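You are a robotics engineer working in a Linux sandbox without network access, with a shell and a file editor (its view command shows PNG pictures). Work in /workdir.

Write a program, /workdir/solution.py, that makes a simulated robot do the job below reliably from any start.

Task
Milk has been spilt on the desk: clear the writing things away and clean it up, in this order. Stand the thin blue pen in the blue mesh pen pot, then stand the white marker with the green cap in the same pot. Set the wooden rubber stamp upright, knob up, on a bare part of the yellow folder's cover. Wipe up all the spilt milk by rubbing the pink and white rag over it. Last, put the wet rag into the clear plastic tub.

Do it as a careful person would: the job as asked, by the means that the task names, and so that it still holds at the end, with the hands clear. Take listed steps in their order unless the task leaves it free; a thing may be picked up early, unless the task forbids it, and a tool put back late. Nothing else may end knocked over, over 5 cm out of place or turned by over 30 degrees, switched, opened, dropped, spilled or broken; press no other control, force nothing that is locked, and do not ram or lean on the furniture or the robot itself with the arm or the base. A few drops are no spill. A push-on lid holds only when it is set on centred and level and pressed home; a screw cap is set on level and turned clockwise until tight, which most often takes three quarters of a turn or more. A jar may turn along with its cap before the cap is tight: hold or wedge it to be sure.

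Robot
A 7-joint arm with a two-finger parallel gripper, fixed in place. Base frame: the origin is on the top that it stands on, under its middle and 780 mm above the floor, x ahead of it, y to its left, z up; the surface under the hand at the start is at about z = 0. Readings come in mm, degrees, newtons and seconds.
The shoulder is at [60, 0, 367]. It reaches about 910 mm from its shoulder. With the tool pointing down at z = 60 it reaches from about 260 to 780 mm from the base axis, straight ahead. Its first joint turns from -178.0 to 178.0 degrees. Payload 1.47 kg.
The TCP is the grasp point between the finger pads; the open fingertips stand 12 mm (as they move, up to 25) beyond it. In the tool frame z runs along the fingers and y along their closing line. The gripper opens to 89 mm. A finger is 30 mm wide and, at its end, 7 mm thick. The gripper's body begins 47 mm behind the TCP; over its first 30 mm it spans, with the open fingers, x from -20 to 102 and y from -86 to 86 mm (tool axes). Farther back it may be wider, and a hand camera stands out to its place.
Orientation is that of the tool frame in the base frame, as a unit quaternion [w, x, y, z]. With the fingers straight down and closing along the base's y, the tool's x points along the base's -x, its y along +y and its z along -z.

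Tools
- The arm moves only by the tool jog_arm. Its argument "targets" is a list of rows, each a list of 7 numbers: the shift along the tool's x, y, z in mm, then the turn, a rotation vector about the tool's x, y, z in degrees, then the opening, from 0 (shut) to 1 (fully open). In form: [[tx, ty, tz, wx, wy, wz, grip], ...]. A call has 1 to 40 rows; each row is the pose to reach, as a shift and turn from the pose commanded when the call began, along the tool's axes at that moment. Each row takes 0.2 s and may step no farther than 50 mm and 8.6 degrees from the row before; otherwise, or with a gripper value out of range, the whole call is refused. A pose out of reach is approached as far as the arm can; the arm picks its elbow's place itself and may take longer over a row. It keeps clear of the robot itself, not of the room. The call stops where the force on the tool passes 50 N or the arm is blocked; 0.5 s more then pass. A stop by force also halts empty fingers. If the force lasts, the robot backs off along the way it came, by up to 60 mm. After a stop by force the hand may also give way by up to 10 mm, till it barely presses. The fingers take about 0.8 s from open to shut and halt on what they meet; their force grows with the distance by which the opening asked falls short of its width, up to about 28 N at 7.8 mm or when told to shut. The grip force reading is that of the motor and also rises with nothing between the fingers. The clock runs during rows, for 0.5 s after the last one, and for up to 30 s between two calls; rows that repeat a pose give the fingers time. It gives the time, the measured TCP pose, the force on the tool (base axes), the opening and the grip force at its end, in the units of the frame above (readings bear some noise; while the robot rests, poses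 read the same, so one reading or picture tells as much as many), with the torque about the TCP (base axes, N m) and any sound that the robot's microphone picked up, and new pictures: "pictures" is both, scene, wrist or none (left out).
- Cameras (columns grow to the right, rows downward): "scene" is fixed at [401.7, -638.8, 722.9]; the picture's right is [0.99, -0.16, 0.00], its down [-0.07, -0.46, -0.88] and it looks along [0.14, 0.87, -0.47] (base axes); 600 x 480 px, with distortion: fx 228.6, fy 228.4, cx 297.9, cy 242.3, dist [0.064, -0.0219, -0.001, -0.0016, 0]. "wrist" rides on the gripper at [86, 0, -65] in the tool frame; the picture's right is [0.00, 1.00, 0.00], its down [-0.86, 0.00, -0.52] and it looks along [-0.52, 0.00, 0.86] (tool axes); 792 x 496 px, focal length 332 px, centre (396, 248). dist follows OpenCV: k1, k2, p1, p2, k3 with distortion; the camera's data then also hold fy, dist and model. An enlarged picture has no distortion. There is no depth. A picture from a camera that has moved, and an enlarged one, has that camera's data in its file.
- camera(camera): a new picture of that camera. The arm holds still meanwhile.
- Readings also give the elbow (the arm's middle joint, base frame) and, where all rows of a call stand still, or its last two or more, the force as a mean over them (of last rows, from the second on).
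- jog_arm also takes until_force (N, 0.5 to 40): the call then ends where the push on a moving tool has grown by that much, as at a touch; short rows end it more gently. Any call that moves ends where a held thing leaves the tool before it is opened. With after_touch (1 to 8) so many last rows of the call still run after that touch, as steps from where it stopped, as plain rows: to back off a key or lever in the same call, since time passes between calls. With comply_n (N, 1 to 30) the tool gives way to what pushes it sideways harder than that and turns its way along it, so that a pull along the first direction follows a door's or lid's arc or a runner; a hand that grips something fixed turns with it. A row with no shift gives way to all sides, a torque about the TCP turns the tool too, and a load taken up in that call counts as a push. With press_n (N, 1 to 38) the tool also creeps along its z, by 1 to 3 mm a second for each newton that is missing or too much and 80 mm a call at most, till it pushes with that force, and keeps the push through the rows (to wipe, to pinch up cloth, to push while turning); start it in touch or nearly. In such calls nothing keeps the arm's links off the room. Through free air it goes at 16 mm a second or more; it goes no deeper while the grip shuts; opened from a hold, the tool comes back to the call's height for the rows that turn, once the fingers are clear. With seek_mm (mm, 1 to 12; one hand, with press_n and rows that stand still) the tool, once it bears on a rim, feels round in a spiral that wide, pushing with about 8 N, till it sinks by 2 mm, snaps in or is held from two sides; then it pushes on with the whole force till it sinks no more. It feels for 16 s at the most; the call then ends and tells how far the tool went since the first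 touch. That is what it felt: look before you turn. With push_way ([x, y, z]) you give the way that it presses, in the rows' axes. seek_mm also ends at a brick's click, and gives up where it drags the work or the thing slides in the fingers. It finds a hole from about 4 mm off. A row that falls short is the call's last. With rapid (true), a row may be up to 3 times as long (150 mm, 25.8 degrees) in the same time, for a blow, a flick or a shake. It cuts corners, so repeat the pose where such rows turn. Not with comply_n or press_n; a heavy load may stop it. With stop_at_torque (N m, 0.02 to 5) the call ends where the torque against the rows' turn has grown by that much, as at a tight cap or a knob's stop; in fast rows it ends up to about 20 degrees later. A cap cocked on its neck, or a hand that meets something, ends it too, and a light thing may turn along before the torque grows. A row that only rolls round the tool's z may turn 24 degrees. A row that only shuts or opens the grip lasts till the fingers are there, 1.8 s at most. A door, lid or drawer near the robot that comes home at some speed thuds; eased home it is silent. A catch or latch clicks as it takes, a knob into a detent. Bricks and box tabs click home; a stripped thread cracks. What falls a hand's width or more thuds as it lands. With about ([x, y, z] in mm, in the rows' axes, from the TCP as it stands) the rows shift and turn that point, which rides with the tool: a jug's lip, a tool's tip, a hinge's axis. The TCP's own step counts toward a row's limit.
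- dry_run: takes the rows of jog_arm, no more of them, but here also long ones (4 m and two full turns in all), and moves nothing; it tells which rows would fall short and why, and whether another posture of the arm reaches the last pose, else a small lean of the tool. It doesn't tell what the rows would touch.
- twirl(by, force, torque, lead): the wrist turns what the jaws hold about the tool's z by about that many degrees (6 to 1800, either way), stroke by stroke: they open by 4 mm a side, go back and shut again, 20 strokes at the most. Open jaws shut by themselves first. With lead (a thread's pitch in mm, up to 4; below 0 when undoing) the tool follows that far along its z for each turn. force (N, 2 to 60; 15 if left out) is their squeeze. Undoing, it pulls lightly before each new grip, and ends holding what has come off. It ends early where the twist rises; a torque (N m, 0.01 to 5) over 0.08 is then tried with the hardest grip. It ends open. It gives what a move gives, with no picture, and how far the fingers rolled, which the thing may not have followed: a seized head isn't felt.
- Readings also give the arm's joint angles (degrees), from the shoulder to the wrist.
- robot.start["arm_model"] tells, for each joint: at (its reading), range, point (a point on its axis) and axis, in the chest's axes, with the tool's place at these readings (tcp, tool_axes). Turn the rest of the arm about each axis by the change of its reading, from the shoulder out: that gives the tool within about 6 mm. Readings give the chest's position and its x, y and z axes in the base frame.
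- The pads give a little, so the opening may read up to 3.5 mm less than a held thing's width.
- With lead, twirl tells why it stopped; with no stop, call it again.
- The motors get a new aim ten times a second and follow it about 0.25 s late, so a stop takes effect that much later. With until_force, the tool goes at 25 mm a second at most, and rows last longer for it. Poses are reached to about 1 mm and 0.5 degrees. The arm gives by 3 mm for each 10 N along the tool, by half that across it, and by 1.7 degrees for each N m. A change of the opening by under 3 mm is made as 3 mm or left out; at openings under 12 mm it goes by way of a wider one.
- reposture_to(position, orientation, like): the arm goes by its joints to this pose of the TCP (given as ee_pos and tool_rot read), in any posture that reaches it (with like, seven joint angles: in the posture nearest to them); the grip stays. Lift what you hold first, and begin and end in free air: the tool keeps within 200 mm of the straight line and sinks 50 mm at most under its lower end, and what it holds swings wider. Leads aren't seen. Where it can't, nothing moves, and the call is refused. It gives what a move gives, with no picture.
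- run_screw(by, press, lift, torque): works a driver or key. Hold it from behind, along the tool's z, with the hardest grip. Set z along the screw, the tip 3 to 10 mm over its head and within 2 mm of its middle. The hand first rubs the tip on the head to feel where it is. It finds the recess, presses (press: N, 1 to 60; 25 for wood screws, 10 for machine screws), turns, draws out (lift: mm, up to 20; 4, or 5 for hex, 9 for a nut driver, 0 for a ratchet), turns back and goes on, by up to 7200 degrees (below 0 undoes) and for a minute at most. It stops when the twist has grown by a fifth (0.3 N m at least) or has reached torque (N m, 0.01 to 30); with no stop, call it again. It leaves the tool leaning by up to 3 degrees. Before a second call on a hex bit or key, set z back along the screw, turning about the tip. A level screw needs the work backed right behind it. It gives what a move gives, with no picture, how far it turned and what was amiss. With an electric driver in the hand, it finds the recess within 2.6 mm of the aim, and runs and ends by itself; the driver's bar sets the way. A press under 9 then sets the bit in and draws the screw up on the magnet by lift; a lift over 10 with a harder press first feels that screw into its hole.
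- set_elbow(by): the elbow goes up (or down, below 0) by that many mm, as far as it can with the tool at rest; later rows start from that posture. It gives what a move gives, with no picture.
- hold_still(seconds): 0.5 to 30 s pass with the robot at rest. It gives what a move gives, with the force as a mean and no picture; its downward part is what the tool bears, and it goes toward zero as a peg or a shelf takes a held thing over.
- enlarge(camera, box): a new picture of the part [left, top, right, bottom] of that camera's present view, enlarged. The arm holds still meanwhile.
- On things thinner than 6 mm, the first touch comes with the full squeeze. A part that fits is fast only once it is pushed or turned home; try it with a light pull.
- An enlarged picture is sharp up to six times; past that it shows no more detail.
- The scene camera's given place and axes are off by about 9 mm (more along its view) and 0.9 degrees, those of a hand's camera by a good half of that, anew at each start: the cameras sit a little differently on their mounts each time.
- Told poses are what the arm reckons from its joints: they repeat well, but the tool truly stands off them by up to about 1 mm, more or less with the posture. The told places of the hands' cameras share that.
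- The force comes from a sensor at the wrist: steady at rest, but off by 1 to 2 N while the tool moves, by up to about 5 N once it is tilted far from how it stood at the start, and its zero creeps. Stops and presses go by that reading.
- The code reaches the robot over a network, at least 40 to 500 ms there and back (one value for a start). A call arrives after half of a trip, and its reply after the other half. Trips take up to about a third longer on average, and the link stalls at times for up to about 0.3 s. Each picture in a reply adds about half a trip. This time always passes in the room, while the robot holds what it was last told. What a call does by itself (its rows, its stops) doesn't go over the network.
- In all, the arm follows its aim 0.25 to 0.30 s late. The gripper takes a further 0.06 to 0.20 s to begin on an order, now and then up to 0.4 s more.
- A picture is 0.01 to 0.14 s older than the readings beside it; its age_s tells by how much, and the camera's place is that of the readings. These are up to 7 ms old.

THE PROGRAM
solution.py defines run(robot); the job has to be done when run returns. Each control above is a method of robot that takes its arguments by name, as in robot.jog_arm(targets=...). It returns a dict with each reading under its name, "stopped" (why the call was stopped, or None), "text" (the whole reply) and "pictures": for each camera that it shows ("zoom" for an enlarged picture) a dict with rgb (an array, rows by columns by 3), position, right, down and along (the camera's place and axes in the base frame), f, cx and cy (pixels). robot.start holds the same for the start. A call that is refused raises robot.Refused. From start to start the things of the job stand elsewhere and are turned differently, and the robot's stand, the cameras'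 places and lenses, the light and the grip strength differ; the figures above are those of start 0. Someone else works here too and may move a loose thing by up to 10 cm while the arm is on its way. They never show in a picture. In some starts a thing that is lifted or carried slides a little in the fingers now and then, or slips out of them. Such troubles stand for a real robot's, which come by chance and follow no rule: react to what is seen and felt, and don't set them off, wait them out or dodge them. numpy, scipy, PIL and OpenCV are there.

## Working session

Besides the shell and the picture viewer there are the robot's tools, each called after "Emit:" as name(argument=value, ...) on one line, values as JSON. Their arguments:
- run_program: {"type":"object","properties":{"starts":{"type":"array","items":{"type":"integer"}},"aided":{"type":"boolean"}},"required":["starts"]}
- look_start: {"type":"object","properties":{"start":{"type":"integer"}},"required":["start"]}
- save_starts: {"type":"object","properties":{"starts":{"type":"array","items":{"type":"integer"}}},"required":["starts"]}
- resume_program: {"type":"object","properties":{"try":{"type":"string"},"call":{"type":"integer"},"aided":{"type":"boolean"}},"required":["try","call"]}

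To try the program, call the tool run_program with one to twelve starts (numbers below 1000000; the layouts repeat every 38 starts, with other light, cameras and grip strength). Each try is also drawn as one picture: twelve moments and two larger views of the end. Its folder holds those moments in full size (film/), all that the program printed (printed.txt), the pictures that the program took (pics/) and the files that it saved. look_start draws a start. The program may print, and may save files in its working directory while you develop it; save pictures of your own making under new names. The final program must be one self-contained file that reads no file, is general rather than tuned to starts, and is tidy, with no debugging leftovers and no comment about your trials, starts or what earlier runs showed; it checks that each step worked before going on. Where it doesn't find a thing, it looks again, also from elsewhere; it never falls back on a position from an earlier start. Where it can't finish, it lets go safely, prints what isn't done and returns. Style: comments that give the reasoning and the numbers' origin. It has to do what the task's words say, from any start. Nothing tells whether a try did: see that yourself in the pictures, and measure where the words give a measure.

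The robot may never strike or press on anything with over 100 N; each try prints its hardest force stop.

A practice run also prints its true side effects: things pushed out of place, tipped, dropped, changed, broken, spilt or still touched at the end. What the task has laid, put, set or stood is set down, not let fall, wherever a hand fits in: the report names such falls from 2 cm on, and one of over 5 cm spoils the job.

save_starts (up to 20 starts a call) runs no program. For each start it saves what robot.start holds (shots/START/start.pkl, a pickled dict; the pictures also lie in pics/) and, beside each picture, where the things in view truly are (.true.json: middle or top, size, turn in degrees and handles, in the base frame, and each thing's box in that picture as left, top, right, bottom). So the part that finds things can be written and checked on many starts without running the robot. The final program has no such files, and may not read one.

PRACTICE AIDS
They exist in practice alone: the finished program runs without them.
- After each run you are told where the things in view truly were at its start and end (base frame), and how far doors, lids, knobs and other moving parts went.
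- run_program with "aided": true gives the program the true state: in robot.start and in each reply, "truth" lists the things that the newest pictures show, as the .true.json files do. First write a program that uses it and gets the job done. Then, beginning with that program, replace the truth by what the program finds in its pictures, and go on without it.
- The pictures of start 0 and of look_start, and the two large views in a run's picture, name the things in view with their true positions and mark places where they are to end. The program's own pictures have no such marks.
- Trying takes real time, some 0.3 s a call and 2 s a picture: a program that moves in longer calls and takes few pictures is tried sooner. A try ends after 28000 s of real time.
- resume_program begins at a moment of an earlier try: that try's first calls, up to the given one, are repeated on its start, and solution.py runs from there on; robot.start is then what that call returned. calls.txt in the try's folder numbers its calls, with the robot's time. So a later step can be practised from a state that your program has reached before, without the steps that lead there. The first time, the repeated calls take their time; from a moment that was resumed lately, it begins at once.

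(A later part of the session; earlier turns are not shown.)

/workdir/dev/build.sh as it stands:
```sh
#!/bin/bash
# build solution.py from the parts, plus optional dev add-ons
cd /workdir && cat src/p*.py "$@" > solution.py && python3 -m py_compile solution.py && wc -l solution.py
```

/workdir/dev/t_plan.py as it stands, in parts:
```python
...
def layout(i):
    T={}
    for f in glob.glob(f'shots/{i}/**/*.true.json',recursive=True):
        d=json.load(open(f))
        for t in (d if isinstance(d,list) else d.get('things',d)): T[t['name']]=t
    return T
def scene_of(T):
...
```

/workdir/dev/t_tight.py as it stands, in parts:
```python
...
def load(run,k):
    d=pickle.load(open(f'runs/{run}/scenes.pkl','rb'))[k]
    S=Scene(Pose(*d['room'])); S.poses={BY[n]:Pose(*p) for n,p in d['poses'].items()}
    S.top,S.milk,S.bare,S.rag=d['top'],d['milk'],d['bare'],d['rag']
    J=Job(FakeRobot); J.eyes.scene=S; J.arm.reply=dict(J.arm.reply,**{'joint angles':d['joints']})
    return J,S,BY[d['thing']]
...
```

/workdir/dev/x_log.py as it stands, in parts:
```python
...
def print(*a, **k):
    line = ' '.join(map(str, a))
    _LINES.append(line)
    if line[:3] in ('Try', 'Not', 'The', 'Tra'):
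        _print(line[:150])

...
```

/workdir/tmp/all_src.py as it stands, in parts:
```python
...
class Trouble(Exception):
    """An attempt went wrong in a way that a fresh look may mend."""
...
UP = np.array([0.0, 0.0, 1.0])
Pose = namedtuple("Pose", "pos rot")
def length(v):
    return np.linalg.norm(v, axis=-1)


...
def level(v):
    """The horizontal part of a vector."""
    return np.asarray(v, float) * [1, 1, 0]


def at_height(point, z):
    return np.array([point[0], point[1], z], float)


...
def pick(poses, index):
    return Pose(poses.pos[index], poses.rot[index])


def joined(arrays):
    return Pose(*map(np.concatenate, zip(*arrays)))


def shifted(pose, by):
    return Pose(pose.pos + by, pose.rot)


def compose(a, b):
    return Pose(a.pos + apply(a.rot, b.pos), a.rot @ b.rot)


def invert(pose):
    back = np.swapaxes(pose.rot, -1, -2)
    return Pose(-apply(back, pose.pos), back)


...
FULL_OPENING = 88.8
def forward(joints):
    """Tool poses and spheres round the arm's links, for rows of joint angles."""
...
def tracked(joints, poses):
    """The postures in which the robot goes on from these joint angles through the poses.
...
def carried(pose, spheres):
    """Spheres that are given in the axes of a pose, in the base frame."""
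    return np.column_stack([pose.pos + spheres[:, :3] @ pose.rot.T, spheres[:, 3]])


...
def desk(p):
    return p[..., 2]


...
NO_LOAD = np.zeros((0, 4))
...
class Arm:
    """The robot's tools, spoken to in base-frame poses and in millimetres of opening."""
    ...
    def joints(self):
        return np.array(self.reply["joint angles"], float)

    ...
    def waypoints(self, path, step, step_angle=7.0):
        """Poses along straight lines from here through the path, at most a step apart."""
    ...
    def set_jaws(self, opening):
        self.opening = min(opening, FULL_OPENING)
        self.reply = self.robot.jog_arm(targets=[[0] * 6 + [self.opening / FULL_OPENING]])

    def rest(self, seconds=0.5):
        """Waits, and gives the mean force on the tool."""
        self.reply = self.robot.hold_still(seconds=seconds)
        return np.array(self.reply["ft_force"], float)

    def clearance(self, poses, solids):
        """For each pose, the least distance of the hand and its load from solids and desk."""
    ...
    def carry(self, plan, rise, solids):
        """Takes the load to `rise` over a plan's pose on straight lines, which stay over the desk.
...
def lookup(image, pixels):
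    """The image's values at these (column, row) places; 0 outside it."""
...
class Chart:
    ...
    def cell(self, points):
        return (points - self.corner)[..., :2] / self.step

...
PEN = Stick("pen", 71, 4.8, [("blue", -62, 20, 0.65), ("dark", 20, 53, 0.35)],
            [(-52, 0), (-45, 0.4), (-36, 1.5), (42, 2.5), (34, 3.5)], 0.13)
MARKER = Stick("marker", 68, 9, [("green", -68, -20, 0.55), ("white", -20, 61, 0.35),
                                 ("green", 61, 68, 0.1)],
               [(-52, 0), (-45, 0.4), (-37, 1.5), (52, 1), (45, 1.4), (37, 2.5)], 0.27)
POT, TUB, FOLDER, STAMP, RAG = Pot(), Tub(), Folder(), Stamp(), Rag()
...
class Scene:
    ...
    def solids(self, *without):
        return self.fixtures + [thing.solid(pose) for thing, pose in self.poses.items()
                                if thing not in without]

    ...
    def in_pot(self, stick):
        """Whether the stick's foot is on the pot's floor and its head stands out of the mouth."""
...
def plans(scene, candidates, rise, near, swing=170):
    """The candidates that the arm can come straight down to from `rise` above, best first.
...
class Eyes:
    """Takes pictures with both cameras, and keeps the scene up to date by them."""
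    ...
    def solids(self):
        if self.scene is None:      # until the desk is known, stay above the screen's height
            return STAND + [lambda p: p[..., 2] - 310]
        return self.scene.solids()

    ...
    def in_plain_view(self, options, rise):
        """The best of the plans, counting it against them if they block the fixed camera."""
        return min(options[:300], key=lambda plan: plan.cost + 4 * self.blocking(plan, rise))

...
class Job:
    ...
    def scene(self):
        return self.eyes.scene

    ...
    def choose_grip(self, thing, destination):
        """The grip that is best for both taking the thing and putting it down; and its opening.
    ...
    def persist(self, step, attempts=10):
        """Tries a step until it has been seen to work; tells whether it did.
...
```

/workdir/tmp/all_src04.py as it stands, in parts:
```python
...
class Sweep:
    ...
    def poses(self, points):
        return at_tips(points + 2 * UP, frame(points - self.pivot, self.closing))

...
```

```bash
cd /workdir && python - <<'EOF'
import sys
sys.path.insert(0,'/workdir/dev'); from ed import sub
sub('p2','''    def carry(self, plan, rise, solids):
        """Takes the load to `rise` over a plan's pose on straight lines, which stay over the desk.

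        It goes no higher than it must to pass everything by 18 mm. Where the arm can't follow
        such lines and then come down, it goes by the joints. Tells whether there was a way.
        """
        start, goal = self.pose, shifted(plan.pose, rise * UP)
        enough = min(18, self.clearance(start, solids), self.clearance(goal, solids)) - 2
        for height in max(start.pos[2], goal.pos[2]) + np.arange(0, 160, 25):
            path = [Pose(at_height(end.pos, height), end.rot) for end in (start, goal)] + [goal]
''','''    def carry(self, plan, rise, solids, routes):
        """Takes the load to `rise` over a plan's pose; tells whether there was a way.

        It goes on straight lines by the first route that will do, turning between the route's two
        corners, and no higher than it must to pass everything by 18 mm. Where the arm can't follow
        any such lines and then come down, it goes by the joints.
        """
        start, goal = self.pose, shifted(plan.pose, rise * UP)
        enough = min(18, self.clearance(start, solids), self.clearance(goal, solids)) - 2
        heights = max(start.pos[2], goal.pos[2]) + np.arange(0, 160, 25)
        for (first, second), height in itertools.product(routes, heights):
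            corners = start, Pose(first, start.rot), Pose(second, goal.rot), goal
            path = [Pose(at_height(pos, height), rot) for pos, rot in corners] + [goal]
''')
sub('p2','''            count = max(1, math.ceil(max(length(b.pos - a.pos) / step, angle / step_angle)))
''','''            count = max(1, math.ceil(max(length(b.pos - a.pos) / step, angle / step_angle)))
''')
sub('p5','''    def ground(self, thing):
''','''    def routes(self, start, goal):
        """Pairs of corners by which to carry a thing: well within the desk's edge, or straight."""
        depth, routes = self.chart.depth(self.top), []
        for margin in (150, 100):
            spots = self.chart.points[depth > margin]
            routes.append([spots[length(level(spots - end)).argmin()] for end in (start, goal)])
        return routes + [(start, goal)]

    def ground(self, thing):
''')
sub('p8','''            if not arm.carry(plan, thing.rise, scene.solids()):
''','''            routes = scene.routes(arm.pose.pos, plan.pose.pos)
            if not arm.carry(plan, thing.rise, scene.solids(), routes):
''')
EOF
cat > dev/t_route.py <<'EOF'
# the way that each load takes, on all layouts: distance of its middle from the desk's edge, row by row
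import sys; sys.path.insert(0,'dev')
from t_plan import *
class FA(Arm):
    def __init__(s,joints): s.q=joints; s.load=NO_LOAD; s.limp=False; s.opening=0; s.rows_=[]; s.kind='?'
    pose=property(lambda s:pick(forward([s.q])[0],0)); joints=property(lambda s:s.q); width=10.
    def allows(s,path): return True
    def go(s,*path,**k):
        P=s.waypoints(path,34); s.rows_.append(P); s.q=tracked(s.q,P)[-1]; s.kind='L'
    def take_posture(s,joints,solids):
        s.rows_.append(forward(np.linspace(s.q,joints,16)[1:])[0]); s.q=joints; s.kind='J'; return True
out={}
for i in map(int,sys.argv[1:]) if len(sys.argv)>1 else range(38):
    S=scene_of(layout(i)); J=Job(FakeRobot); J.eyes.scene=S; J.eyes.fixed=pickle.load(open(f'shots/{i}/start.pkl','rb'))['pictures']['scene']
    depth=(S.chart.depth(S.top)-S.chart.depth(~S.top)).astype(np.float32); line=f'{i:2d} '
    for th,dest in ((PEN,into_pot),(MARKER,into_pot),(STAMP,onto_cover)):
        p,o=J.choose_grip(th,dest); grip=compose(invert(p.pose),S.poses.pop(th))
        e=J.eyes.in_plain_view(plans(S,dest(S,th,grip,2*th.radius+20),th.rise,p.joints,90),th.rise)
        line+=th.name[:3]
        for new in (0,1):
            A=FA(p.joints); A.load=carried(grip,th.spheres); R=S.routes(A.pose.pos,e.pose.pos)
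            ok=A.carry(e,th.rise,S.solids(),R if new else R[-1:])
            if not ok: line+=' none        '; continue
            P=compose(joined(A.rows_),grip); d=lookup(depth,S.chart.cell(P.pos)); out[i,th.name,new]=(A.kind,np.array(P.pos),np.array(P.rot))
            line+=f' {A.kind}{len(d):2d} <80:{(d<80).sum():2d} m{d.min():3.0f} z{P.pos[:,2].max():.0f}'
        line+=' | '; S.poses[th]=compose(e.pose,grip)
    print(line,flush=True)
pickle.dump(out,open('tmp/routes%s.pkl'%(sys.argv[1] if len(sys.argv)>1 else ''),'wb'))
EOF
(OMP_NUM_THREADS=1 python dev/t_route.py $(seq 0 18) > tmp/r0.txt 2>&1 &  sleep 2; OMP_NUM_THREADS=1 python dev/t_route.py $(seq 19 37) > tmp/r1.txt 2>&1; wait); cat tmp/r0.txt tmp/r1.txt
```

```text
 0 pen L21 <80:21 m 11 z210 L28 <80:11 m 11 z210 | mar L24 <80: 8 m 37 z219 L27 <80: 3 m 37 z219 | sta L21 <80: 4 m 41 z110 L19 <80: 2 m 41 z85 | 
 1 pen L23 <80:23 m 21 z219 L29 <80:10 m 21 z219 | mar L21 <80: 8 m 37 z220 L26 <80: 3 m 37 z220 | sta L24 <80: 2 m 75 z85 L27 <80: 0 m 80 z85 | 
 2 pen L25 <80:15 m  8 z220 L28 <80: 7 m  8 z220 | mar L21 <80: 0 m147 z219 L24 <80: 0 m147 z269 | sta L21 <80:12 m  7 z60 L26 <80: 1 m 70 z60 | 
 3 pen L24 <80:17 m 23 z211 L28 <80: 6 m 23 z211 | mar L30 <80: 4 m 79 z268 L31 <80: 3 m 79 z268 | sta L25 <80: 3 m 45 z85 L30 <80: 2 m 45 z85 | 
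 4 pen L25 <80:17 m 36 z210 L29 <80: 6 m 36 z210 | mar L22 <80: 0 m107 z218 L24 <80: 0 m107 z218 | sta L27 <80: 6 m 60 z85 L33 <80: 2 m 60 z85 | 
 5 pen L23 <80:11 m 15 z219 L26 <80: 4 m 15 z219 | mar L21 <80: 6 m 39 z219 L24 <80: 3 m 39 z219 | sta L30 <80: 5 m 55 z85 L36 <80: 2 m 55 z85 | 
 6 pen L22 <80:22 m 35 z218 L29 <80: 9 m 35 z218 | mar L23 <80: 5 m 46 z216 L25 <80: 3 m 46 z216 | sta L23 <80: 2 m 68 z85 L27 <80: 1 m 68 z85 | 
 7 pen L27 <80:27 m  8 z224 L32 <80: 9 m  8 z224 | mar L21 <80: 6 m 42 z219 L24 <80: 3 m 42 z219 | sta L24 <80:13 m 14 z85 L30 <80: 1 m 71 z85 | 
 8 pen L25 <80:20 m 19 z216 L29 <80: 6 m 19 z216 | mar L24 <80: 0 m118 z272 L22 <80: 0 m118 z222 | sta L22 <80:10 m 10 z85 L27 <80: 0 m 81 z85 | 
 9 pen L26 <80:23 m  4 z220 L31 <80: 7 m  4 z220 | mar L21 <80: 0 m109 z221 L22 <80: 0 m109 z221 | sta L20 <80: 9 m 14 z85 L25 <80: 0 m 83 z85 | 
10 pen L22 <80:13 m 52 z220 L26 <80: 5 m 52 z220 | mar L21 <80: 0 m108 z218 L21 <80: 0 m108 z218 | sta J45 <80:32 m 26 z258 J45 <80:32 m 26 z258 | 
11 pen L24 <80:24 m -7 z224 L31 <80:11 m -7 z224 | mar L24 <80: 8 m 26 z219 L27 <80: 4 m 26 z219 | sta L20 <80:11 m  5 z85 L25 <80: 1 m 68 z85 | 
12 pen L24 <80:12 m 35 z219 L27 <80: 6 m 35 z219 | mar L23 <80: 0 m134 z222 L23 <80: 0 m134 z222 | sta L18 <80: 0 m 93 z85 L19 <80: 0 m 83 z85 | 
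13 pen L21 <80:12 m 31 z220 L25 <80: 6 m 31 z220 | mar L22 <80: 0 m143 z220 L22 <80: 0 m143 z220 | sta L25 <80: 5 m 15 z110 L24 <80: 4 m 15 z110 | 
14 pen L23 <80:23 m 11 z218 L29 <80:10 m 11 z218 | mar L30 <80: 3 m 78 z219 L32 <80: 2 m 78 z219 | sta L18 <80: 2 m 75 z85 L19 <80: 0 m 81 z85 | 
15 pen L27 <80:18 m  5 z221 L31 <80: 7 m  5 z221 | mar J30 <80: 0 m129 z190 J30 <80: 0 m129 z190 | sta L20 <80: 4 m 52 z110 L18 <80: 1 m 52 z85 | 
16 pen L22 <80:22 m 25 z221 L27 <80: 8 m 25 z221 | mar L27 <80: 6 m 41 z218 L29 <80: 3 m 41 z218 | sta L24 <80: 8 m 47 z85 L28 <80: 1 m 77 z85 | 
17 pen J45 <80:18 m 25 z260 L30 <80: 6 m 29 z224 | mar L26 <80: 0 m111 z220 L26 <80: 0 m111 z220 | sta L22 <80: 3 m 69 z85 L25 <80: 0 m 85 z85 | 
18 pen L27 <80:27 m 12 z224 L34 <80:11 m 12 z224 | mar L31 <80: 9 m 42 z218 L34 <80: 3 m 42 z218 | sta L22 <80: 7 m 46 z85 L26 <80: 2 m 74 z85 | 
19 pen L24 <80:24 m 10 z218 L30 <80:10 m 10 z218 | mar L28 <80: 9 m 37 z220 L32 <80: 3 m 37 z245 | sta L22 <80: 0 m 83 z60 L25 <80: 0 m 83 z60 | 
20 pen L21 <80:12 m 31 z218 L26 <80: 6 m 31 z218 | mar L30 <80: 0 m147 z240 L29 <80: 0 m147 z215 | sta L21 <80: 4 m 40 z110 L19 <80: 2 m 40 z85 | 
21 pen L21 <80:21 m 28 z220 L26 <80: 8 m 28 z220 | mar L27 <80: 6 m 42 z220 L33 <80: 4 m 42 z270 | sta L15 <80: 2 m 76 z60 L15 <80: 1 m 76 z60 | 
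22 pen J45 <80:33 m 11 z247 J45 <80:33 m 11 z247 | mar L22 <80: 5 m 42 z222 L24 <80: 3 m 42 z222 | sta J45 <80:31 m 37 z258 J45 <80:31 m 37 z258 | 
23 pen L27 <80:27 m 59 z211 L27 <80:27 m 59 z211 | mar L21 <80: 0 m 93 z221 L23 <80: 0 m 93 z221 | sta L27 <80: 9 m 49 z85 L32 <80: 1 m 51 z85 | 
24 pen L26 <80:26 m 15 z218 L31 <80:10 m 15 z218 | mar J45 <80:26 m 28 z311 J45 <80:26 m 28 z311 | sta L22 <80: 2 m 64 z85 L25 <80: 1 m 64 z85 | 
25 pen L22 <80:22 m 26 z218 L29 <80: 9 m 26 z218 | mar L21 <80: 5 m 45 z222 L23 <80: 3 m 45 z222 | sta L20 <80: 4 m 31 z110 L18 <80: 2 m 31 z60 | 
26 pen L23 <80:23 m 38 z220 L26 <80: 8 m 38 z220 | mar L25 <80: 8 m 13 z269 L28 <80: 5 m 13 z269 | sta L25 <80: 2 m 76 z85 L29 <80: 1 m 76 z85 | 
27 pen L23 <80:23 m 32 z223 L30 <80: 9 m 32 z223 | mar L29 <80: 5 m 54 z220 L31 <80: 2 m 54 z220 | sta L24 <80: 0 m 94 z85 L26 <80: 0 m 81 z85 | 
28 pen L24 <80:13 m 18 z223 L28 <80: 7 m 18 z223 | mar J30 <80: 0 m143 z196 J30 <80: 0 m143 z196 | sta L20 <80: 4 m 64 z60 L19 <80: 1 m 78 z60 | 
29 pen J45 <80:45 m 14 z260 L31 <80: 9 m 19 z214 | mar L21 <80: 5 m 66 z222 L23 <80: 2 m 66 z222 | sta L16 <80: 3 m 69 z60 L18 <80: 0 m 90 z60 | 
30 pen J45 <80:36 m -8 z245 J45 <80:36 m -8 z245 | mar L21 <80: 7 m 34 z222 L25 <80: 3 m 34 z222 | sta L20 <80: 7 m 28 z85 L24 <80: 0 m 82 z85 | 
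31 pen L27 <80:27 m -2 z214 L32 <80:10 m -2 z214 | mar L22 <80: 8 m 34 z219 L25 <80: 3 m 34 z219 | sta L26 <80: 5 m 58 z85 L29 <80: 0 m 80 z85 | 
32 pen J30 <80: 2 m 61 z253 L28 <80: 6 m 47 z224 | mar L24 <80: 0 m135 z244 L23 <80: 0 m135 z219 | sta L21 <80: 4 m 30 z110 L19 <80: 2 m 30 z85 | 
33 pen L29 <80:12 m  2 z212 L32 <80: 4 m  2 z212 | mar L23 <80: 6 m 26 z247 L27 <80: 3 m 26 z247 | sta L18 <80: 5 m 42 z85 L21 <80: 0 m 84 z85 | 
34 pen L29 <80:29 m -7 z224 L36 <80:10 m  0 z224 | mar L30 <80:30 m 28 z218 L35 <80: 8 m 28 z218 | sta L20 <80: 2 m 67 z85 L23 <80: 1 m 67 z85 | 
35 pen J45 <80:36 m 17 z202 J45 <80:36 m 17 z202 | mar L22 <80: 6 m 36 z222 L24 <80: 3 m 36 z222 | sta L28 <80: 9 m 34 z85 L34 <80: 2 m 34 z85 | 
36 pen L27 <80:19 m 40 z224 L31 <80: 3 m 40 z224 | mar L25 <80: 8 m 13 z272 L28 <80: 5 m 13 z272 | sta L20 <80: 2 m 77 z85 L23 <80: 1 m 77 z85 | 
37 pen L25 <80:25 m 15 z220 L32 <80:11 m 15 z245 | mar L21 <80: 7 m 37 z222 L24 <80: 3 m 37 z222 | sta L19 <80: 0 m 96 z85 L20 <80: 0 m 88 z85 | 
```

```bash
cd /workdir && python - <<'EOF'
import sys
sys.path.insert(0,'/workdir/dev'); from ed import sub
sub('p2','''        It goes on straight lines by the first route that will do, turning between the route's two
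        corners, and no higher than it must to pass everything by 18 mm. Where the arm can't follow
        any such lines and then come down, it goes by the joints.
''','''        It goes on straight lines by the first route that will do: up to its first corner, aslant
        if there is room, and turning on the way to the second. It goes no higher than it must to
        pass everything by 18 mm. Where the arm can't follow such lines, it goes by the joints.
''')
sub('p2','''        for (first, second), height in itertools.product(routes, heights):
            corners = start, Pose(first, start.rot), Pose(second, goal.rot), goal
            path = [Pose(at_height(pos, height), rot) for pos, rot in corners] + [goal]
''','''        for (first, second), height, skip in itertools.product(routes, heights, (1, 0)):
            corners = start, Pose(first, start.rot), Pose(second, goal.rot), goal
            path = [Pose(at_height(pos, height), rot) for pos, rot in corners[skip:]] + [goal]
''')
EOF
cat > dev/x_falls.py <<'EOF'


# ---- development add-on: opens the fingers somewhere on the way, and notes where the thing lands ----
import time, traceback
_random = np.random.default_rng(int(time.time() * 1000) % 100000)
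_NOTES, _STATE = [], {'left': 0}
_carry = Arm.carry
def _dropping(self, plan, rise, solids, routes):
    job = _STATE['job']
    if not _STATE['left']:
        return _carry(self, plan, rise, solids, routes)
    def go(*path):
        poses = self.waypoints(path, 34)
        k = int(_random.integers(0, len(poses.pos) - 2))
        rows = self.rows(self.pose, pick(poses, slice(0, k + 4)))
        for row in rows[k:]:
            row[6] = (self.width + 16) / FULL_OPENING
        self.reply = self.robot.jog_arm(targets=rows[:40])
        at = compose(pick(poses, min(k + 1, len(poses.pos) - 1)), job.grip)
        _STATE['drop'] = (job.held, k, len(poses.pos), at, (poses.pos[k + 1] - poses.pos[k]) / 0.2)
        self.set_jaws(50); self.rest(2.0)
        _STATE['left'] -= 1
        raise Trouble('STAGED')
    self.go = go
    try:
        return _carry(self, plan, rise, solids, routes)
    finally:
        del self.go
Arm.carry = _dropping
_survey = Eyes.survey
def _noting(self, held):
    _survey(self, held)
    if 'drop' in _STATE:
        thing, k, n, at, v = _STATE.pop('drop')
        S = self.scene
        depth = (S.chart.depth(S.top) - S.chart.depth(~S.top)).astype(np.float32)
        end = None if thing in S.lost or thing not in S.poses else S.poses[thing]
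        R = S.room.rot
        note = dict(thing=thing.name, row=f'{k}/{n}', at=(at.pos @ R).round().tolist(), axis=(at.rot[:, 2] @ R).round(2).tolist(), v=(v @ R).round().tolist(), edge=round(float(lookup(depth, S.chart.cell(at.pos)))),
                    moved=None if end is None else ((end.pos - at.pos) @ R)[:2].round().tolist(), z=None if end is None else round(end.pos[2]), up=None if end is None else round(abs(end.rot[2, 2]), 2))
        _NOTES.append(repr(note))
        if end is not None and S.in_pot(thing):
            _NOTES.append('in the pot')
Eyes.survey = _noting
_print = print
def print(line):
    _NOTES.append(line)
def run(robot):
    job = _STATE['job'] = Job(robot)
    try:
        for step, count in ((job.stand_pen, 4), (job.stand_marker, 2)):
            _STATE['left'] = count
            if not job.persist(step, count + 4):
                _print('FAILED', step.__name__, _NOTES[-1])
                break
    except Exception:
        _print(traceback.format_exc()[-500:])
    open('falls.txt', 'w').write('\n'.join(_NOTES) + '\n')
EOF
OMP_NUM_THREADS=1 python dev/t_route.py 0 1 7 9 11 23 31 34; dev/build.sh dev/x_falls.py
```

```text
 0 pen L20 <80:20 m 11 z210 L25 <80: 6 m 11 z210 | mar L23 <80: 8 m 37 z219 L26 <80: 3 m 37 z219 | sta L20 <80: 3 m 41 z110 L18 <80: 1 m 70 z85 | 
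 1 pen L22 <80:22 m 21 z219 L26 <80: 6 m 21 z219 | mar L20 <80: 8 m 37 z220 L24 <80: 3 m 37 z220 | sta L23 <80: 2 m 75 z85 L27 <80: 0 m 80 z85 | 
 7 pen L26 <80:26 m  8 z224 L30 <80: 5 m  8 z224 | mar L20 <80: 6 m 42 z219 L23 <80: 3 m 42 z219 | sta L23 <80:12 m 14 z85 L29 <80: 0 m 86 z85 | 
 9 pen L25 <80:22 m  4 z220 L31 <80: 7 m  4 z220 | mar L20 <80: 0 m109 z221 L21 <80: 0 m109 z221 | sta L19 <80: 9 m 14 z85 L24 <80: 0 m 83 z85 | 
11 pen L23 <80:23 m -7 z224 L28 <80: 7 m 12 z224 | mar L23 <80: 8 m 26 z219 L26 <80: 4 m 26 z219 | sta L19 <80:10 m  5 z85 L24 <80: 0 m 81 z85 | 
23 pen L26 <80:26 m 59 z211 L26 <80:26 m 59 z211 | mar L20 <80: 0 m 93 z221 L22 <80: 0 m 93 z221 | sta L26 <80: 8 m 49 z85 L31 <80: 0 m 81 z85 | 
31 pen L26 <80:26 m -2 z214 L30 <80: 6 m -2 z214 | mar L21 <80: 8 m 34 z219 L24 <80: 3 m 34 z219 | sta L25 <80: 5 m 58 z85 L28 <80: 0 m 80 z85 | 
34 pen L28 <80:28 m -7 z224 L33 <80: 6 m 21 z224 | mar L29 <80:29 m 28 z218 L33 <80: 3 m 28 z218 | sta L19 <80: 1 m 67 z85 L22 <80: 0 m 92 z85 | 
2534 solution.py
```

Emit:
run_program(starts=[494,495,500,501,505,510,512,518])

```text
start 494: the program ran to its end; ended at 616 s after 335 calls; force stops 0; side effects: pen was dropped, not set down; marker was dropped, not set down; picture: runs/049_start494/film.png
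truly, at the start (base frame, mm): pen middle [765.0, -99.0, 5.0], turned -153.0 degrees; pen pot middle [550.0, -91.0, 49.0], turned -139.0 degrees; marker pen middle [677.0, 70.0, 9.0], turned 126.0 degrees; rubber stamp middle [406.0, -73.0, 39.0], turned -75.0 degrees; yellow folder middle [603.0, 370.0, 25.0], turned 6.0 degrees; pink rag middle [867.0, 219.0, 8.0], its own corners [[801.0, 137.0, 1.0], [923.0, 185.0, 1.0], [942.0, 296.0, 5.0], [790.0, 297.0, 1.0]], 46% lying open; clear tub middle [505.0, 77.0, 30.0], turned -17.0 degrees; near lead plug middle [317.0, 259.0, 20.0], turned 125.0 degrees; crumpled plastic bag middle [312.0, 246.0, 4.0], its own corners [[209.0, 159.0, 7.0], [398.0, 169.0, 0.0], [416.0, 330.0, 1.0], [216.0, 328.0, 0.0]], 80% lying open; near power lead middle [296.0, 236.0, 6.0]; top paper sheet middle [535.0, 339.0, 26.0], its own corners [[449.0, 224.0, 14.0], [644.0, 244.0, 16.0], [622.0, 454.0, 37.0], [427.0, 433.0, 35.0]], 100% lying open; middle paper sheet middle [535.0, 340.0, 26.0], its own corners [[452.0, 222.0, 14.0], [646.0, 248.0, 17.0], [617.0, 458.0, 37.0], [423.0, 431.0, 35.0]], 100% lying open; bottom paper sheet middle [537.0, 338.0, 25.0], its own corners [[446.0, 226.0, 14.0], [642.0, 239.0, 15.0], [628.0, 450.0, 36.0], [432.0, 436.0, 35.0]], 100% lying open; video lead middle [496.0, 307.0, 4.0]; near video lead plug middle [369.0, 337.0, 8.0], turned -98.0 degrees; far lead connector middle [401.0, 349.0, 9.0], turned -92.0 degrees
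truly, at the end (base frame, mm): pen middle [554.0, -67.0, 73.0], turned -88.0 degrees; pen pot middle [550.0, -92.0, 49.0], turned -139.0 degrees; marker pen middle [532.0, -97.0, 72.0], turned -46.0 degrees; rubber stamp middle [406.0, -73.0, 39.0], turned -75.0 degrees; yellow folder middle [603.0, 370.0, 25.0], turned 6.0 degrees; pink rag middle [867.0, 219.0, 8.0], its own corners [[801.0, 137.0, 1.0], [923.0, 185.0, 1.0], [942.0, 296.0, 5.0], [790.0, 297.0, 1.0]], 46% lying open; clear tub middle [504.0, 77.0, 30.0], turned -18.0 degrees; video lead middle [496.0, 307.0, 4.0]; lower blue folder cover middle [612.0, 324.0, 16.0], turned to -0.0 degrees (shut 0.0, open 178.0); lower blue folder middle [613.0, 323.0, 14.0], turned 4.0 degrees; bottom paper sheet middle [537.0, 338.0, 25.0], its own corners [[446.0, 226.0, 14.0], [642.0, 239.0, 15.0], [628.0, 450.0, 36.0], [432.0, 436.0, 35.0]], 100% lying open
truly, parts that move: computer power button slides from 0 (shut) to 2 (open) mm: -0 at the start, -0 to -0 on the way, -0 at the end; lower blue folder cover turns from 0 (shut) to 178 (open) degrees: -0 at the start, -0 to -0 on the way, -0 at the end; upper blue folder cover turns from 0 (shut) to 178 (open) degrees: -0 at the start, -0 to -0 on the way, -0 at the end; yellow folder cover turns from 0 (shut) to 178 (open) degrees: -0 at the start, -0 to -0 on the way, -0 at the end

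start 495: the program ran to its end; ended at 654 s after 403 calls; force stops 0; side effects: pen was dropped, not set down; picture: runs/049_start495/film.png
truly, at the start (base frame, mm): pen middle [776.0, -81.0, 5.0], turned -13.0 degrees; pen pot middle [451.0, -81.0, 49.0], turned -82.0 degrees; marker pen middle [575.0, 7.0, 9.0], turned -108.0 degrees; rubber stamp middle [248.0, -3.0, 39.0], turned -13.0 degrees; yellow folder middle [553.0, 370.0, 25.0], turned 6.0 degrees; pink rag middle [817.0, 219.0, 8.0], its own corners [[751.0, 137.0, 1.0], [873.0, 185.0, 1.0], [892.0, 296.0, 5.0], [740.0, 297.0, 1.0]], 46% lying open; clear tub middle [391.0, 68.0, 30.0], turned 84.0 degrees; near lead plug middle [267.0, 259.0, 20.0], turned 125.0 degrees; near power lead middle [246.0, 236.0, 6.0]; crumpled plastic bag middle [262.0, 246.0, 4.0], its own corners [[159.0, 159.0, 7.0], [348.0, 169.0, 0.0], [366.0, 330.0, 1.0], [166.0, 328.0, 0.0]], 80% lying open; video lead middle [446.0, 307.0, 4.0]; near video lead plug middle [319.0, 337.0, 8.0], turned -98.0 degrees; top paper sheet middle [485.0, 339.0, 26.0], its own corners [[399.0, 224.0, 14.0], [594.0, 244.0, 16.0], [572.0, 454.0, 37.0], [377.0, 433.0, 35.0]], 100% lying open; middle paper sheet middle [485.0, 340.0, 26.0], its own corners [[402.0, 222.0, 14.0], [596.0, 248.0, 17.0], [567.0, 458.0, 37.0], [373.0, 431.0, 35.0]], 100% lying open; bottom paper sheet middle [487.0, 338.0, 25.0], its own corners [[396.0, 226.0, 14.0], [592.0, 239.0, 15.0], [578.0, 450.0, 36.0], [382.0, 436.0, 35.0]], 100% lying open; near lead connector middle [232.0, 304.0, 9.0], turned -84.0 degrees
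truly, at the end (base frame, mm): pen middle [398.0, -75.0, 72.0], turned -85.0 degrees; pen pot middle [400.0, -51.0, 49.0], turned -80.0 degrees; marker pen middle [413.0, -69.0, 72.0], turned 57.0 degrees; rubber stamp middle [248.0, -3.0, 39.0], turned -13.0 degrees; yellow folder middle [553.0, 370.0, 25.0], turned 6.0 degrees; pink rag middle [817.0, 219.0, 8.0], its own corners [[751.0, 137.0, 1.0], [873.0, 185.0, 1.0], [892.0, 296.0, 5.0], [740.0, 297.0, 1.0]], 46% lying open; clear tub middle [389.0, 68.0, 30.0], turned 83.0 degrees; near power lead middle [246.0, 236.0, 6.0]; crumpled plastic bag middle [262.0, 246.0, 4.0], its own corners [[159.0, 159.0, 7.0], [348.0, 169.0, 0.0], [366.0, 330.0, 1.0], [166.0, 328.0, 0.0]], 80% lying open; near lead plug middle [267.0, 259.0, 20.0], turned 125.0 degrees
truly, parts that move: computer power button slides from 0 (shut) to 2 (open) mm: -0 at the start, -0 to -0 on the way, -0 at the end; lower blue folder cover turns from 0 (shut) to 178 (open) degrees: -0 at the start, -0 to -0 on the way, -0 at the end; upper blue folder cover turns from 0 (shut) to 178 (open) degrees: -0 at the start, -0 to -0 on the way, -0 at the end; yellow folder cover turns from 0 (shut) to 178 (open) degrees: -0 at the start, -0 to -0 on the way, -0 at the end; left key slides from 0 (shut) to 3 (open) mm: -0 at the start, -0 to -0 on the way, -0 at the end; down key slides from 0 (shut) to 3 (open) mm: -0 at the start, -0 to -0 on the way, -0 at the end; right key slides from 0 (shut) to 3 (open) mm: -0 at the start, -0 to -0 on the way, -0 at the end; number pad zero key slides from 0 (shut) to 3 (open) mm: -0 at the start, -0 to -0 on the way, -0 at the end

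start 500: the program ran to its end; ended at 451 s after 262 calls; force stops 0; side effects: pen was dropped, not set down; picture: runs/049_start500/film.png
truly, at the start (base frame, mm): pen middle [576.0, -79.0, 5.0], turned 37.0 degrees; pen pot middle [445.0, -74.0, 49.0], turned -86.0 degrees; marker pen middle [587.0, 120.0, 9.0], turned -135.0 degrees; rubber stamp middle [256.0, -46.0, 39.0], turned -20.0 degrees; yellow folder middle [553.0, 370.0, 25.0], turned 6.0 degrees; pink rag middle [817.0, 219.0, 8.0], its own corners [[751.0, 137.0, 1.0], [873.0, 185.0, 1.0], [892.0, 296.0, 5.0], [740.0, 297.0, 1.0]], 46% lying open; clear tub middle [450.0, 70.0, 30.0], turned 0.0 degrees; near lead plug middle [267.0, 259.0, 20.0], turned 125.0 degrees; crumpled plastic bag middle [262.0, 246.0, 4.0], its own corners [[159.0, 159.0, 7.0], [348.0, 169.0, 0.0], [366.0, 330.0, 1.0], [166.0, 328.0, 0.0]], 80% lying open; near power lead middle [246.0, 236.0, 6.0]; video lead middle [446.0, 307.0, 4.0]; top paper sheet middle [485.0, 339.0, 26.0], its own corners [[399.0, 224.0, 14.0], [594.0, 244.0, 16.0], [572.0, 454.0, 37.0], [377.0, 433.0, 35.0]], 100% lying open; middle paper sheet middle [485.0, 340.0, 26.0], its own corners [[402.0, 222.0, 14.0], [596.0, 248.0, 17.0], [567.0, 458.0, 37.0], [373.0, 431.0, 35.0]], 100% lying open; bottom paper sheet middle [487.0, 338.0, 25.0], its own corners [[396.0, 226.0, 14.0], [592.0, 239.0, 15.0], [578.0, 450.0, 36.0], [382.0, 436.0, 35.0]], 100% lying open; near video lead plug middle [319.0, 337.0, 8.0], turned -98.0 degrees; near lead connector middle [232.0, 304.0, 9.0], turned -84.0 degrees
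truly, at the end (base frame, mm): pen middle [430.0, -24.0, 5.0], turned 175.0 degrees; pen pot middle [445.0, -74.0, 49.0], turned -86.0 degrees; marker pen middle [587.0, 120.0, 9.0], turned -135.0 degrees; rubber stamp middle [256.0, -46.0, 39.0], turned -20.0 degrees; yellow folder middle [553.0, 370.0, 25.0], turned 6.0 degrees; pink rag middle [817.0, 219.0, 8.0], its own corners [[751.0, 137.0, 1.0], [873.0, 185.0, 1.0], [892.0, 296.0, 5.0], [740.0, 297.0, 1.0]], 46% lying open; clear tub middle [449.0, 71.0, 30.0], turned -1.0 degrees; near power lead middle [246.0, 236.0, 6.0]; crumpled plastic bag middle [262.0, 246.0, 4.0], its own corners [[159.0, 159.0, 7.0], [348.0, 169.0, 0.0], [366.0, 330.0, 1.0], [166.0, 328.0, 0.0]], 80% lying open; near lead plug middle [267.0, 259.0, 20.0], turned 125.0 degrees; video lead middle [446.0, 307.0, 4.0]; bottom paper sheet middle [487.0, 338.0, 25.0], its own corners [[396.0, 226.0, 14.0], [592.0, 239.0, 15.0], [578.0, 450.0, 36.0], [382.0, 436.0, 35.0]], 100% lying open; top paper sheet middle [485.0, 339.0, 26.0], its own corners [[399.0, 224.0, 14.0], [594.0, 244.0, 16.0], [572.0, 454.0, 37.0], [377.0, 433.0, 35.0]], 100% lying open; middle paper sheet middle [485.0, 340.0, 26.0], its own corners [[402.0, 222.0, 14.0], [596.0, 248.0, 17.0], [567.0, 458.0, 37.0], [373.0, 431.0, 35.0]], 100% lying open; near video lead plug middle [319.0, 337.0, 8.0], turned -98.0 degrees; near lead connector middle [232.0, 304.0, 9.0], turned -84.0 degrees
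truly, parts that move: computer power button slides from 0 (shut) to 2 (open) mm: -0 at the start, -0 to -0 on the way, -0 at the end; lower blue folder cover turns from 0 (shut) to 178 (open) degrees: -0 at the start, -0 to -0 on the way, -0 at the end; upper blue folder cover turns from 0 (shut) to 178 (open) degrees: -0 at the start, -0 to -0 on the way, -0 at the end; yellow folder cover turns from 0 (shut) to 178 (open) degrees: -0 at the start, -0 to -0 on the way, -0 at the end; left key slides from 0 (shut) to 3 (open) mm: -0 at the start, -0 to -0 on the way, -0 at the end; down key slides from 0 (shut) to 3 (open) mm: -0 at the start, -0 to -0 on the way, -0 at the end; right ctrl key slides from 0 (shut) to 3 (open) mm: -0 at the start, -0 to -0 on the way, -0 at the end
FAILED stand_pen Trying again: there is no way to the pen

start 501: the program ran to its end; ended at 321 s after 194 calls; force stops 0; side effects: marker was dropped, not set down; pen was dropped, not set down; picture: runs/049_start501/film.png
truly, at the start (base frame, mm): pen middle [502.0, -581.0, 5.0], turned -56.0 degrees; pen pot middle [247.0, -371.0, 49.0], turned -14.0 degrees; marker pen middle [546.0, -420.0, 9.0], turned 45.0 degrees; rubber stamp middle [173.0, -73.0, 39.0], turned -152.0 degrees; yellow folder middle [688.0, -164.0, 25.0], turned -39.0 degrees; pink rag middle [768.0, -458.0, 8.0], its own corners [[663.0, -469.0, 1.0], [783.0, -521.0, 1.0], [875.0, -456.0, 5.0], [769.0, -348.0, 1.0]], 46% lying open; clear tub middle [403.0, -304.0, 30.0], turned -45.0 degrees; computer case middle [614.0, 155.0, 145.0], turned -50.0 degrees; near lead plug middle [407.0, -41.0, 20.0], turned 80.0 degrees; near power lead middle [377.0, -42.0, 6.0]; crumpled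 plastic bag middle [395.0, -46.0, 4.0], its own corners [[261.0, -35.0, 7.0], [401.0, -162.0, 0.0], [527.0, -61.0, 1.0], [385.0, 79.0, 0.0]], 80% lying open; small bubble wrap scrap middle [403.0, 42.0, 18.0], its own corners [[354.0, 15.0, 10.0], [427.0, -8.0, 29.0], [450.0, 70.0, 7.0], [376.0, 91.0, 3.0]], 95% lying open; near lead connector middle [414.0, 16.0, 9.0], turned -129.0 degrees; near video lead plug middle [499.0, -23.0, 8.0], turned -143.0 degrees; far lead connector middle [530.0, -37.0, 9.0], turned -137.0 degrees; top paper sheet middle [618.0, -139.0, 26.0], its own corners [[476.0, -159.0, 14.0], [628.0, -283.0, 16.0], [761.0, -119.0, 37.0], [608.0, 5.0, 35.0]], 100% lying open
truly, at the end (base frame, mm): pen middle [250.0, -367.0, 63.0], turned -132.0 degrees; pen pot middle [247.0, -371.0, 49.0], turned -16.0 degrees; marker pen middle [226.0, -362.0, 72.0], turned -32.0 degrees; rubber stamp middle [173.0, -73.0, 39.0], turned -152.0 degrees; yellow folder middle [688.0, -164.0, 25.0], turned -39.0 degrees; pink rag middle [768.0, -458.0, 8.0], its own corners [[663.0, -469.0, 1.0], [783.0, -521.0, 1.0], [875.0, -456.0, 5.0], [769.0, -348.0, 1.0]], 46% lying open; clear tub middle [403.0, -304.0, 30.0], turned -45.0 degrees; near power lead middle [377.0, -42.0, 6.0]; crumpled plastic bag middle [395.0, -46.0, 4.0], its own corners [[261.0, -35.0, 7.0], [401.0, -162.0, 0.0], [527.0, -61.0, 1.0], [385.0, 79.0, 0.0]], 80% lying open; near lead plug middle [407.0, -41.0, 20.0], turned 80.0 degrees
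truly, parts that move: computer power button slides from 0 (shut) to 2 (open) mm: -0 at the start, -0 to -0 on the way, -0 at the end; lower blue folder cover turns from 0 (shut) to 178 (open) degrees: -0 at the start, -0 to -0 on the way, -0 at the end; upper blue folder cover turns from 0 (shut) to 178 (open) degrees: -0 at the start, -0 to -0 on the way, -0 at the end; yellow folder cover turns from 0 (shut) to 178 (open) degrees: -0 at the start, -0 to -0 on the way, -0 at the end; left key slides from 0 (shut) to 3 (open) mm: -0 at the start, -0 to -0 on the way, -0 at the end; down key slides from 0 (shut) to 3 (open) mm: -0 at the start, -0 to -0 on the way, -0 at the end

start 505: the program ran to its end; ended at 635 s after 387 calls; force stops 0; side effects: pen was dropped, not set down; marker was dropped, not set down; picture: runs/049_start505/film.png
truly, at the start (base frame, mm): pen middle [664.0, -119.0, 5.0], turned -8.0 degrees; pen pot middle [523.0, -95.0, 49.0], turned -176.0 degrees; marker pen middle [626.0, 48.0, 9.0], turned -32.0 degrees; rubber stamp middle [205.0, 108.0, 39.0], turned -23.0 degrees; yellow folder middle [553.0, 370.0, 25.0], turned 6.0 degrees; pink rag middle [817.0, 219.0, 8.0], its own corners [[751.0, 137.0, 1.0], [873.0, 185.0, 1.0], [892.0, 296.0, 5.0], [740.0, 297.0, 1.0]], 46% lying open; clear tub middle [364.0, -45.0, 30.0], turned 156.0 degrees; near lead plug middle [267.0, 259.0, 20.0], turned 125.0 degrees; small bubble wrap scrap middle [205.0, 315.0, 18.0], its own corners [[190.0, 261.0, 10.0], [258.0, 296.0, 29.0], [219.0, 368.0, 7.0], [152.0, 331.0, 3.0]], 95% lying open; near lead connector middle [232.0, 304.0, 9.0], turned -84.0 degrees; crumpled plastic bag middle [262.0, 246.0, 4.0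], its own corners [[159.0, 159.0, 7.0], [348.0, 169.0, 0.0], [366.0, 330.0, 1.0], [166.0, 328.0, 0.0]], 80% lying open; near power lead middle [246.0, 236.0, 6.0]; near video lead plug middle [319.0, 337.0, 8.0], turned -98.0 degrees; computer case middle [275.0, 544.0, 145.0], turned -5.0 degrees; far lead connector middle [351.0, 349.0, 9.0], turned -92.0 degrees; far power lead middle [304.0, 420.0, 6.0]
truly, at the end (base frame, mm): pen middle [523.0, -110.0, 67.0], turned 102.0 degrees; pen pot middle [523.0, -95.0, 49.0], turned -175.0 degrees; marker pen middle [524.0, -95.0, 68.0], turned 88.0 degrees; rubber stamp middle [205.0, 108.0, 39.0], turned -23.0 degrees; yellow folder middle [553.0, 370.0, 25.0], turned 6.0 degrees; pink rag middle [817.0, 219.0, 8.0], its own corners [[751.0, 137.0, 1.0], [873.0, 185.0, 1.0], [892.0, 296.0, 5.0], [740.0, 297.0, 1.0]], 46% lying open; clear tub middle [364.0, -45.0, 30.0], turned 156.0 degrees; lower blue folder cover middle [562.0, 324.0, 16.0], turned to -0.0 degrees (shut 0.0, open 178.0); lower blue folder middle [563.0, 323.0, 14.0], turned 4.0 degrees; upper blue folder cover middle [555.0, 339.0, 21.0], turned to -0.0 degrees (shut 0.0, open 178.0); video lead middle [446.0, 307.0, 4.0]; upper blue folder middle [556.0, 338.0, 19.0], turned 4.0 degrees; bottom paper sheet middle [487.0, 338.0, 25.0], its own corners [[396.0, 226.0, 14.0], [592.0, 239.0, 15.0], [578.0, 450.0, 36.0], [382.0, 436.0, 35.0]], 100% lying open; top paper sheet middle [485.0, 339.0, 26.0], its own corners [[399.0, 224.0, 14.0], [594.0, 244.0, 16.0], [572.0, 454.0, 37.0], [377.0, 433.0, 35.0]], 100% lying open
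truly, parts that move: computer power button slides from 0 (shut) to 2 (open) mm: -0 at the start, -0 to -0 on the way, -0 at the end; lower blue folder cover turns from 0 (shut) to 178 (open) degrees: -0 at the start, -0 to -0 on the way, -0 at the end; upper blue folder cover turns from 0 (shut) to 178 (open) degrees: -0 at the start, -0 to -0 on the way, -0 at the end; yellow folder cover turns from 0 (shut) to 178 (open) degrees: -0 at the start, -0 to -0 on the way, -0 at the end; right ctrl key slides from 0 (shut) to 3 (open) mm: -0 at the start, -0 to -0 on the way, -0 at the end; left key slides from 0 (shut) to 3 (open) mm: -0 at the start, -0 to -0 on the way, -0 at the end

start 510: the program ran to its end; ended at 756 s after 481 calls; force stops 0; side effects: none; picture: runs/049_start510/film.png
truly, at the start (base frame, mm): pen middle [702.0, -39.0, 5.0], turned 11.0 degrees; pen pot middle [491.0, -77.0, 49.0], turned 20.0 degrees; marker pen middle [625.0, 134.0, 9.0], turned -22.0 degrees; rubber stamp middle [198.0, 29.0, 39.0], turned 31.0 degrees; yellow folder middle [553.0, 370.0, 25.0], turned 6.0 degrees; pink rag middle [817.0, 219.0, 8.0], its own corners [[751.0, 137.0, 1.0], [873.0, 185.0, 1.0], [892.0, 296.0, 5.0], [740.0, 297.0, 1.0]], 46% lying open; clear tub middle [450.0, 70.0, 30.0], turned 0.0 degrees; near lead plug middle [267.0, 259.0, 20.0], turned 125.0 degrees; near power lead middle [246.0, 236.0, 6.0]; crumpled plastic bag middle [262.0, 246.0, 4.0], its own corners [[159.0, 159.0, 7.0], [348.0, 169.0, 0.0], [366.0, 330.0, 1.0], [166.0, 328.0, 0.0]], 80% lying open
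truly, at the end (base frame, mm): pen middle [490.0, -94.0, 68.0], turned 75.0 degrees; pen pot middle [490.0, -77.0, 49.0], turned 22.0 degrees; marker pen middle [499.0, -79.0, 67.0], turned -74.0 degrees; rubber stamp middle [198.0, 29.0, 39.0], turned 31.0 degrees; yellow folder middle [553.0, 370.0, 25.0], turned 6.0 degrees; pink rag middle [817.0, 219.0, 8.0], its own corners [[751.0, 137.0, 1.0], [873.0, 185.0, 1.0], [892.0, 296.0, 5.0], [740.0, 297.0, 1.0]], 46% lying open; clear tub middle [456.0, 69.0, 30.0], turned -1.0 degrees
truly, parts that move: computer power button slides from 0 (shut) to 2 (open) mm: -0 at the start, -0 to -0 on the way, -0 at the end; lower blue folder cover turns from 0 (shut) to 178 (open) degrees: -0 at the start, -0 to -0 on the way, -0 at the end; upper blue folder cover turns from 0 (shut) to 178 (open) degrees: -0 at the start, -0 to -0 on the way, -0 at the end; yellow folder cover turns from 0 (shut) to 178 (open) degrees: -0 at the start, -0 to -0 on the way, -0 at the end; right ctrl key slides from 0 (shut) to 3 (open) mm: -0 at the start, -0 to -0 on the way, -0 at the end; left key slides from 0 (shut) to 3 (open) mm: -0 at the start, -0 to -0 on the way, -0 at the end; down key slides from 0 (shut) to 3 (open) mm: -0 at the start, -0 to -0 on the way, -0 at the end

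start 512: the program ran to its end; ended at 597 s after 388 calls; force stops 0; side effects: none; picture: runs/049_start512/film.png
truly, at the start (base frame, mm): pen middle [684.0, -102.0, 5.0], turned 159.0 degrees; pen pot middle [488.0, -84.0, 49.0], turned -126.0 degrees; marker pen middle [593.0, 86.0, 9.0], turned 95.0 degrees; rubber stamp middle [197.0, -19.0, 39.0], turned 115.0 degrees; yellow folder middle [603.0, 370.0, 25.0], turned 6.0 degrees; pink rag middle [867.0, 219.0, 8.0], its own corners [[801.0, 137.0, 1.0], [923.0, 185.0, 1.0], [942.0, 296.0, 5.0], [790.0, 297.0, 1.0]], 46% lying open; clear tub middle [500.0, 70.0, 30.0], turned 0.0 degrees
truly, at the end (base frame, mm): pen middle [487.0, -89.0, 63.0], turned 51.0 degrees; pen pot middle [488.0, -84.0, 49.0], turned -126.0 degrees; marker pen middle [468.0, -71.0, 72.0], turned -26.0 degrees; rubber stamp middle [197.0, -19.0, 39.0], turned 115.0 degrees; yellow folder middle [603.0, 370.0, 25.0], turned 6.0 degrees; pink rag middle [867.0, 219.0, 8.0], its own corners [[801.0, 137.0, 1.0], [923.0, 185.0, 1.0], [942.0, 296.0, 5.0], [790.0, 297.0, 1.0]], 46% lying open; clear tub middle [501.0, 68.0, 30.0], turned 0.0 degrees; near power lead middle [296.0, 236.0, 6.0]; crumpled plastic bag middle [312.0, 246.0, 4.0], its own corners [[209.0, 159.0, 7.0], [398.0, 169.0, 0.0], [416.0, 330.0, 1.0], [216.0, 328.0, 0.0]], 80% lying open; near lead plug middle [317.0, 259.0, 20.0], turned 125.0 degrees; video lead middle [496.0, 307.0, 4.0]; near lead connector middle [282.0, 304.0, 9.0], turned -84.0 degrees; near video lead plug middle [369.0, 337.0, 8.0], turned -98.0 degrees; top paper sheet middle [535.0, 339.0, 26.0], its own corners [[449.0, 224.0, 14.0], [644.0, 244.0,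 16.0], [622.0, 454.0, 37.0], [427.0, 433.0, 35.0]], 100% lying open; bottom paper sheet middle [537.0, 338.0, 25.0], its own corners [[446.0, 226.0, 14.0], [642.0, 239.0, 15.0], [628.0, 450.0, 36.0], [432.0, 436.0, 35.0]], 100% lying open; middle paper sheet middle [535.0, 340.0, 26.0], its own corners [[452.0, 222.0, 14.0], [646.0, 248.0, 17.0], [617.0, 458.0, 37.0], [423.0, 431.0, 35.0]], 100% lying open
truly, parts that move: computer power button slides from 0 (shut) to 2 (open) mm: -0 at the start, -0 to -0 on the way, -0 at the end; lower blue folder cover turns from 0 (shut) to 178 (open) degrees: -0 at the start, -0 to -0 on the way, -0 at the end; upper blue folder cover turns from 0 (shut) to 178 (open) degrees: -0 at the start, -0 to -0 on the way, -0 at the end; yellow folder cover turns from 0 (shut) to 178 (open) degrees: -0 at the start, -0 to -0 on the way, -0 at the end

start 518: the program ran to its end; ended at 540 s after 309 calls; force stops 0; side effects: none; picture: runs/049_start518/film.png
truly, at the start (base frame, mm): pen middle [827.0, -62.0, 5.0], turned -30.0 degrees; pen pot middle [526.0, -84.0, 49.0], turned 28.0 degrees; marker pen middle [698.0, 37.0, 9.0], turned 62.0 degrees; rubber stamp middle [340.0, -50.0, 39.0], turned 23.0 degrees; yellow folder middle [603.0, 370.0, 25.0], turned 6.0 degrees; pink rag middle [867.0, 219.0, 8.0], its own corners [[801.0, 137.0, 1.0], [923.0, 185.0, 1.0], [942.0, 296.0, 5.0], [790.0, 297.0, 1.0]], 46% lying open; clear tub middle [302.0, 61.0, 30.0], turned -87.0 degrees
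truly, at the end (base frame, mm): pen middle [533.0, -79.0, 64.0], turned -12.0 degrees; pen pot middle [526.0, -84.0, 49.0], turned 29.0 degrees; marker pen middle [520.0, 21.0, 68.0], turned -30.0 degrees; rubber stamp middle [340.0, -50.0, 39.0], turned 23.0 degrees; yellow folder middle [603.0, 370.0, 25.0], turned 6.0 degrees; pink rag middle [867.0, 219.0, 8.0], its own corners [[801.0, 137.0, 1.0], [923.0, 185.0, 1.0], [942.0, 296.0, 5.0], [790.0, 297.0, 1.0]], 46% lying open; clear tub middle [302.0, 61.0, 30.0], turned -87.0 degrees
truly, parts that move: computer power button slides from 0 (shut) to 2 (open) mm: -0 at the start, -0 to -0 on the way, -0 at the end; lower blue folder cover turns from 0 (shut) to 178 (open) degrees: -0 at the start, -0 to -0 on the way, -0 at the end; upper blue folder cover turns from 0 (shut) to 178 (open) degrees: -0 at the start, -0 to -0 on the way, -0 at the end; yellow folder cover turns from 0 (shut) to 178 (open) degrees: -0 at the start, -0 to -0 on the way, -0 at the end; right key slides from 0 (shut) to 3 (open) mm: -0 at the start, -0 to -0 on the way, -0 at the end; number pad zero key slides from 0 (shut) to 3 (open) mm: -0 at the start, -0 to -0 on the way, -0 at the end; number pad dot key slides from 0 (shut) to 3 (open) mm: -0 at the start, -0 to -0 on the way, -0 at the end; number pad one key slides from 0 (shut) to 3 (open) mm: -0 at the start, -0 to -0 on the way, -0 at the end
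FAILED stand_marker Trying again: the marker is nowhere to be seen
```

```bash
cd /workdir && cp bak/solution_v6.py solution.py; python - <<'EOF'
import glob,ast
for f in sorted(glob.glob('runs/049_*/falls.txt')):
    print(f[5:17])
    for l in open(f):
        l=l.strip()
        if l.startswith('{'):
            d=ast.literal_eval(l); print('  ',d['thing'][:3],d['row'],'z',int(d['at'][2]),'edge',d['edge'],'ax',d['axis'],'v',[int(x) for x in d['v'][:2]],'->',d['moved'],'z',d['z'],'up',d['up'])
        elif 'STAGED' not in l: print('     ',l[:90].replace('Trying again: ',''))
EOF
```

```text
049_start494Traceback (most recent call last):
  File "<stdin>", line 7, in <module>
    return _convert(node_or_string)
    return dict(zip(map(_convert, node.keys),
                    map(_convert, node.values)))
    return _convert_signed_num(node)
    return _convert_num(node)
    _raise_malformed_node(node)
    ~~~~~~~~~~~~~~~~~~~~~^^^^^^
    raise ValueError(msg + f': {node!r}')
ValueError: malformed node or string on line 1: <ast.Call object at 0x7f2cd5ba2b50>
```

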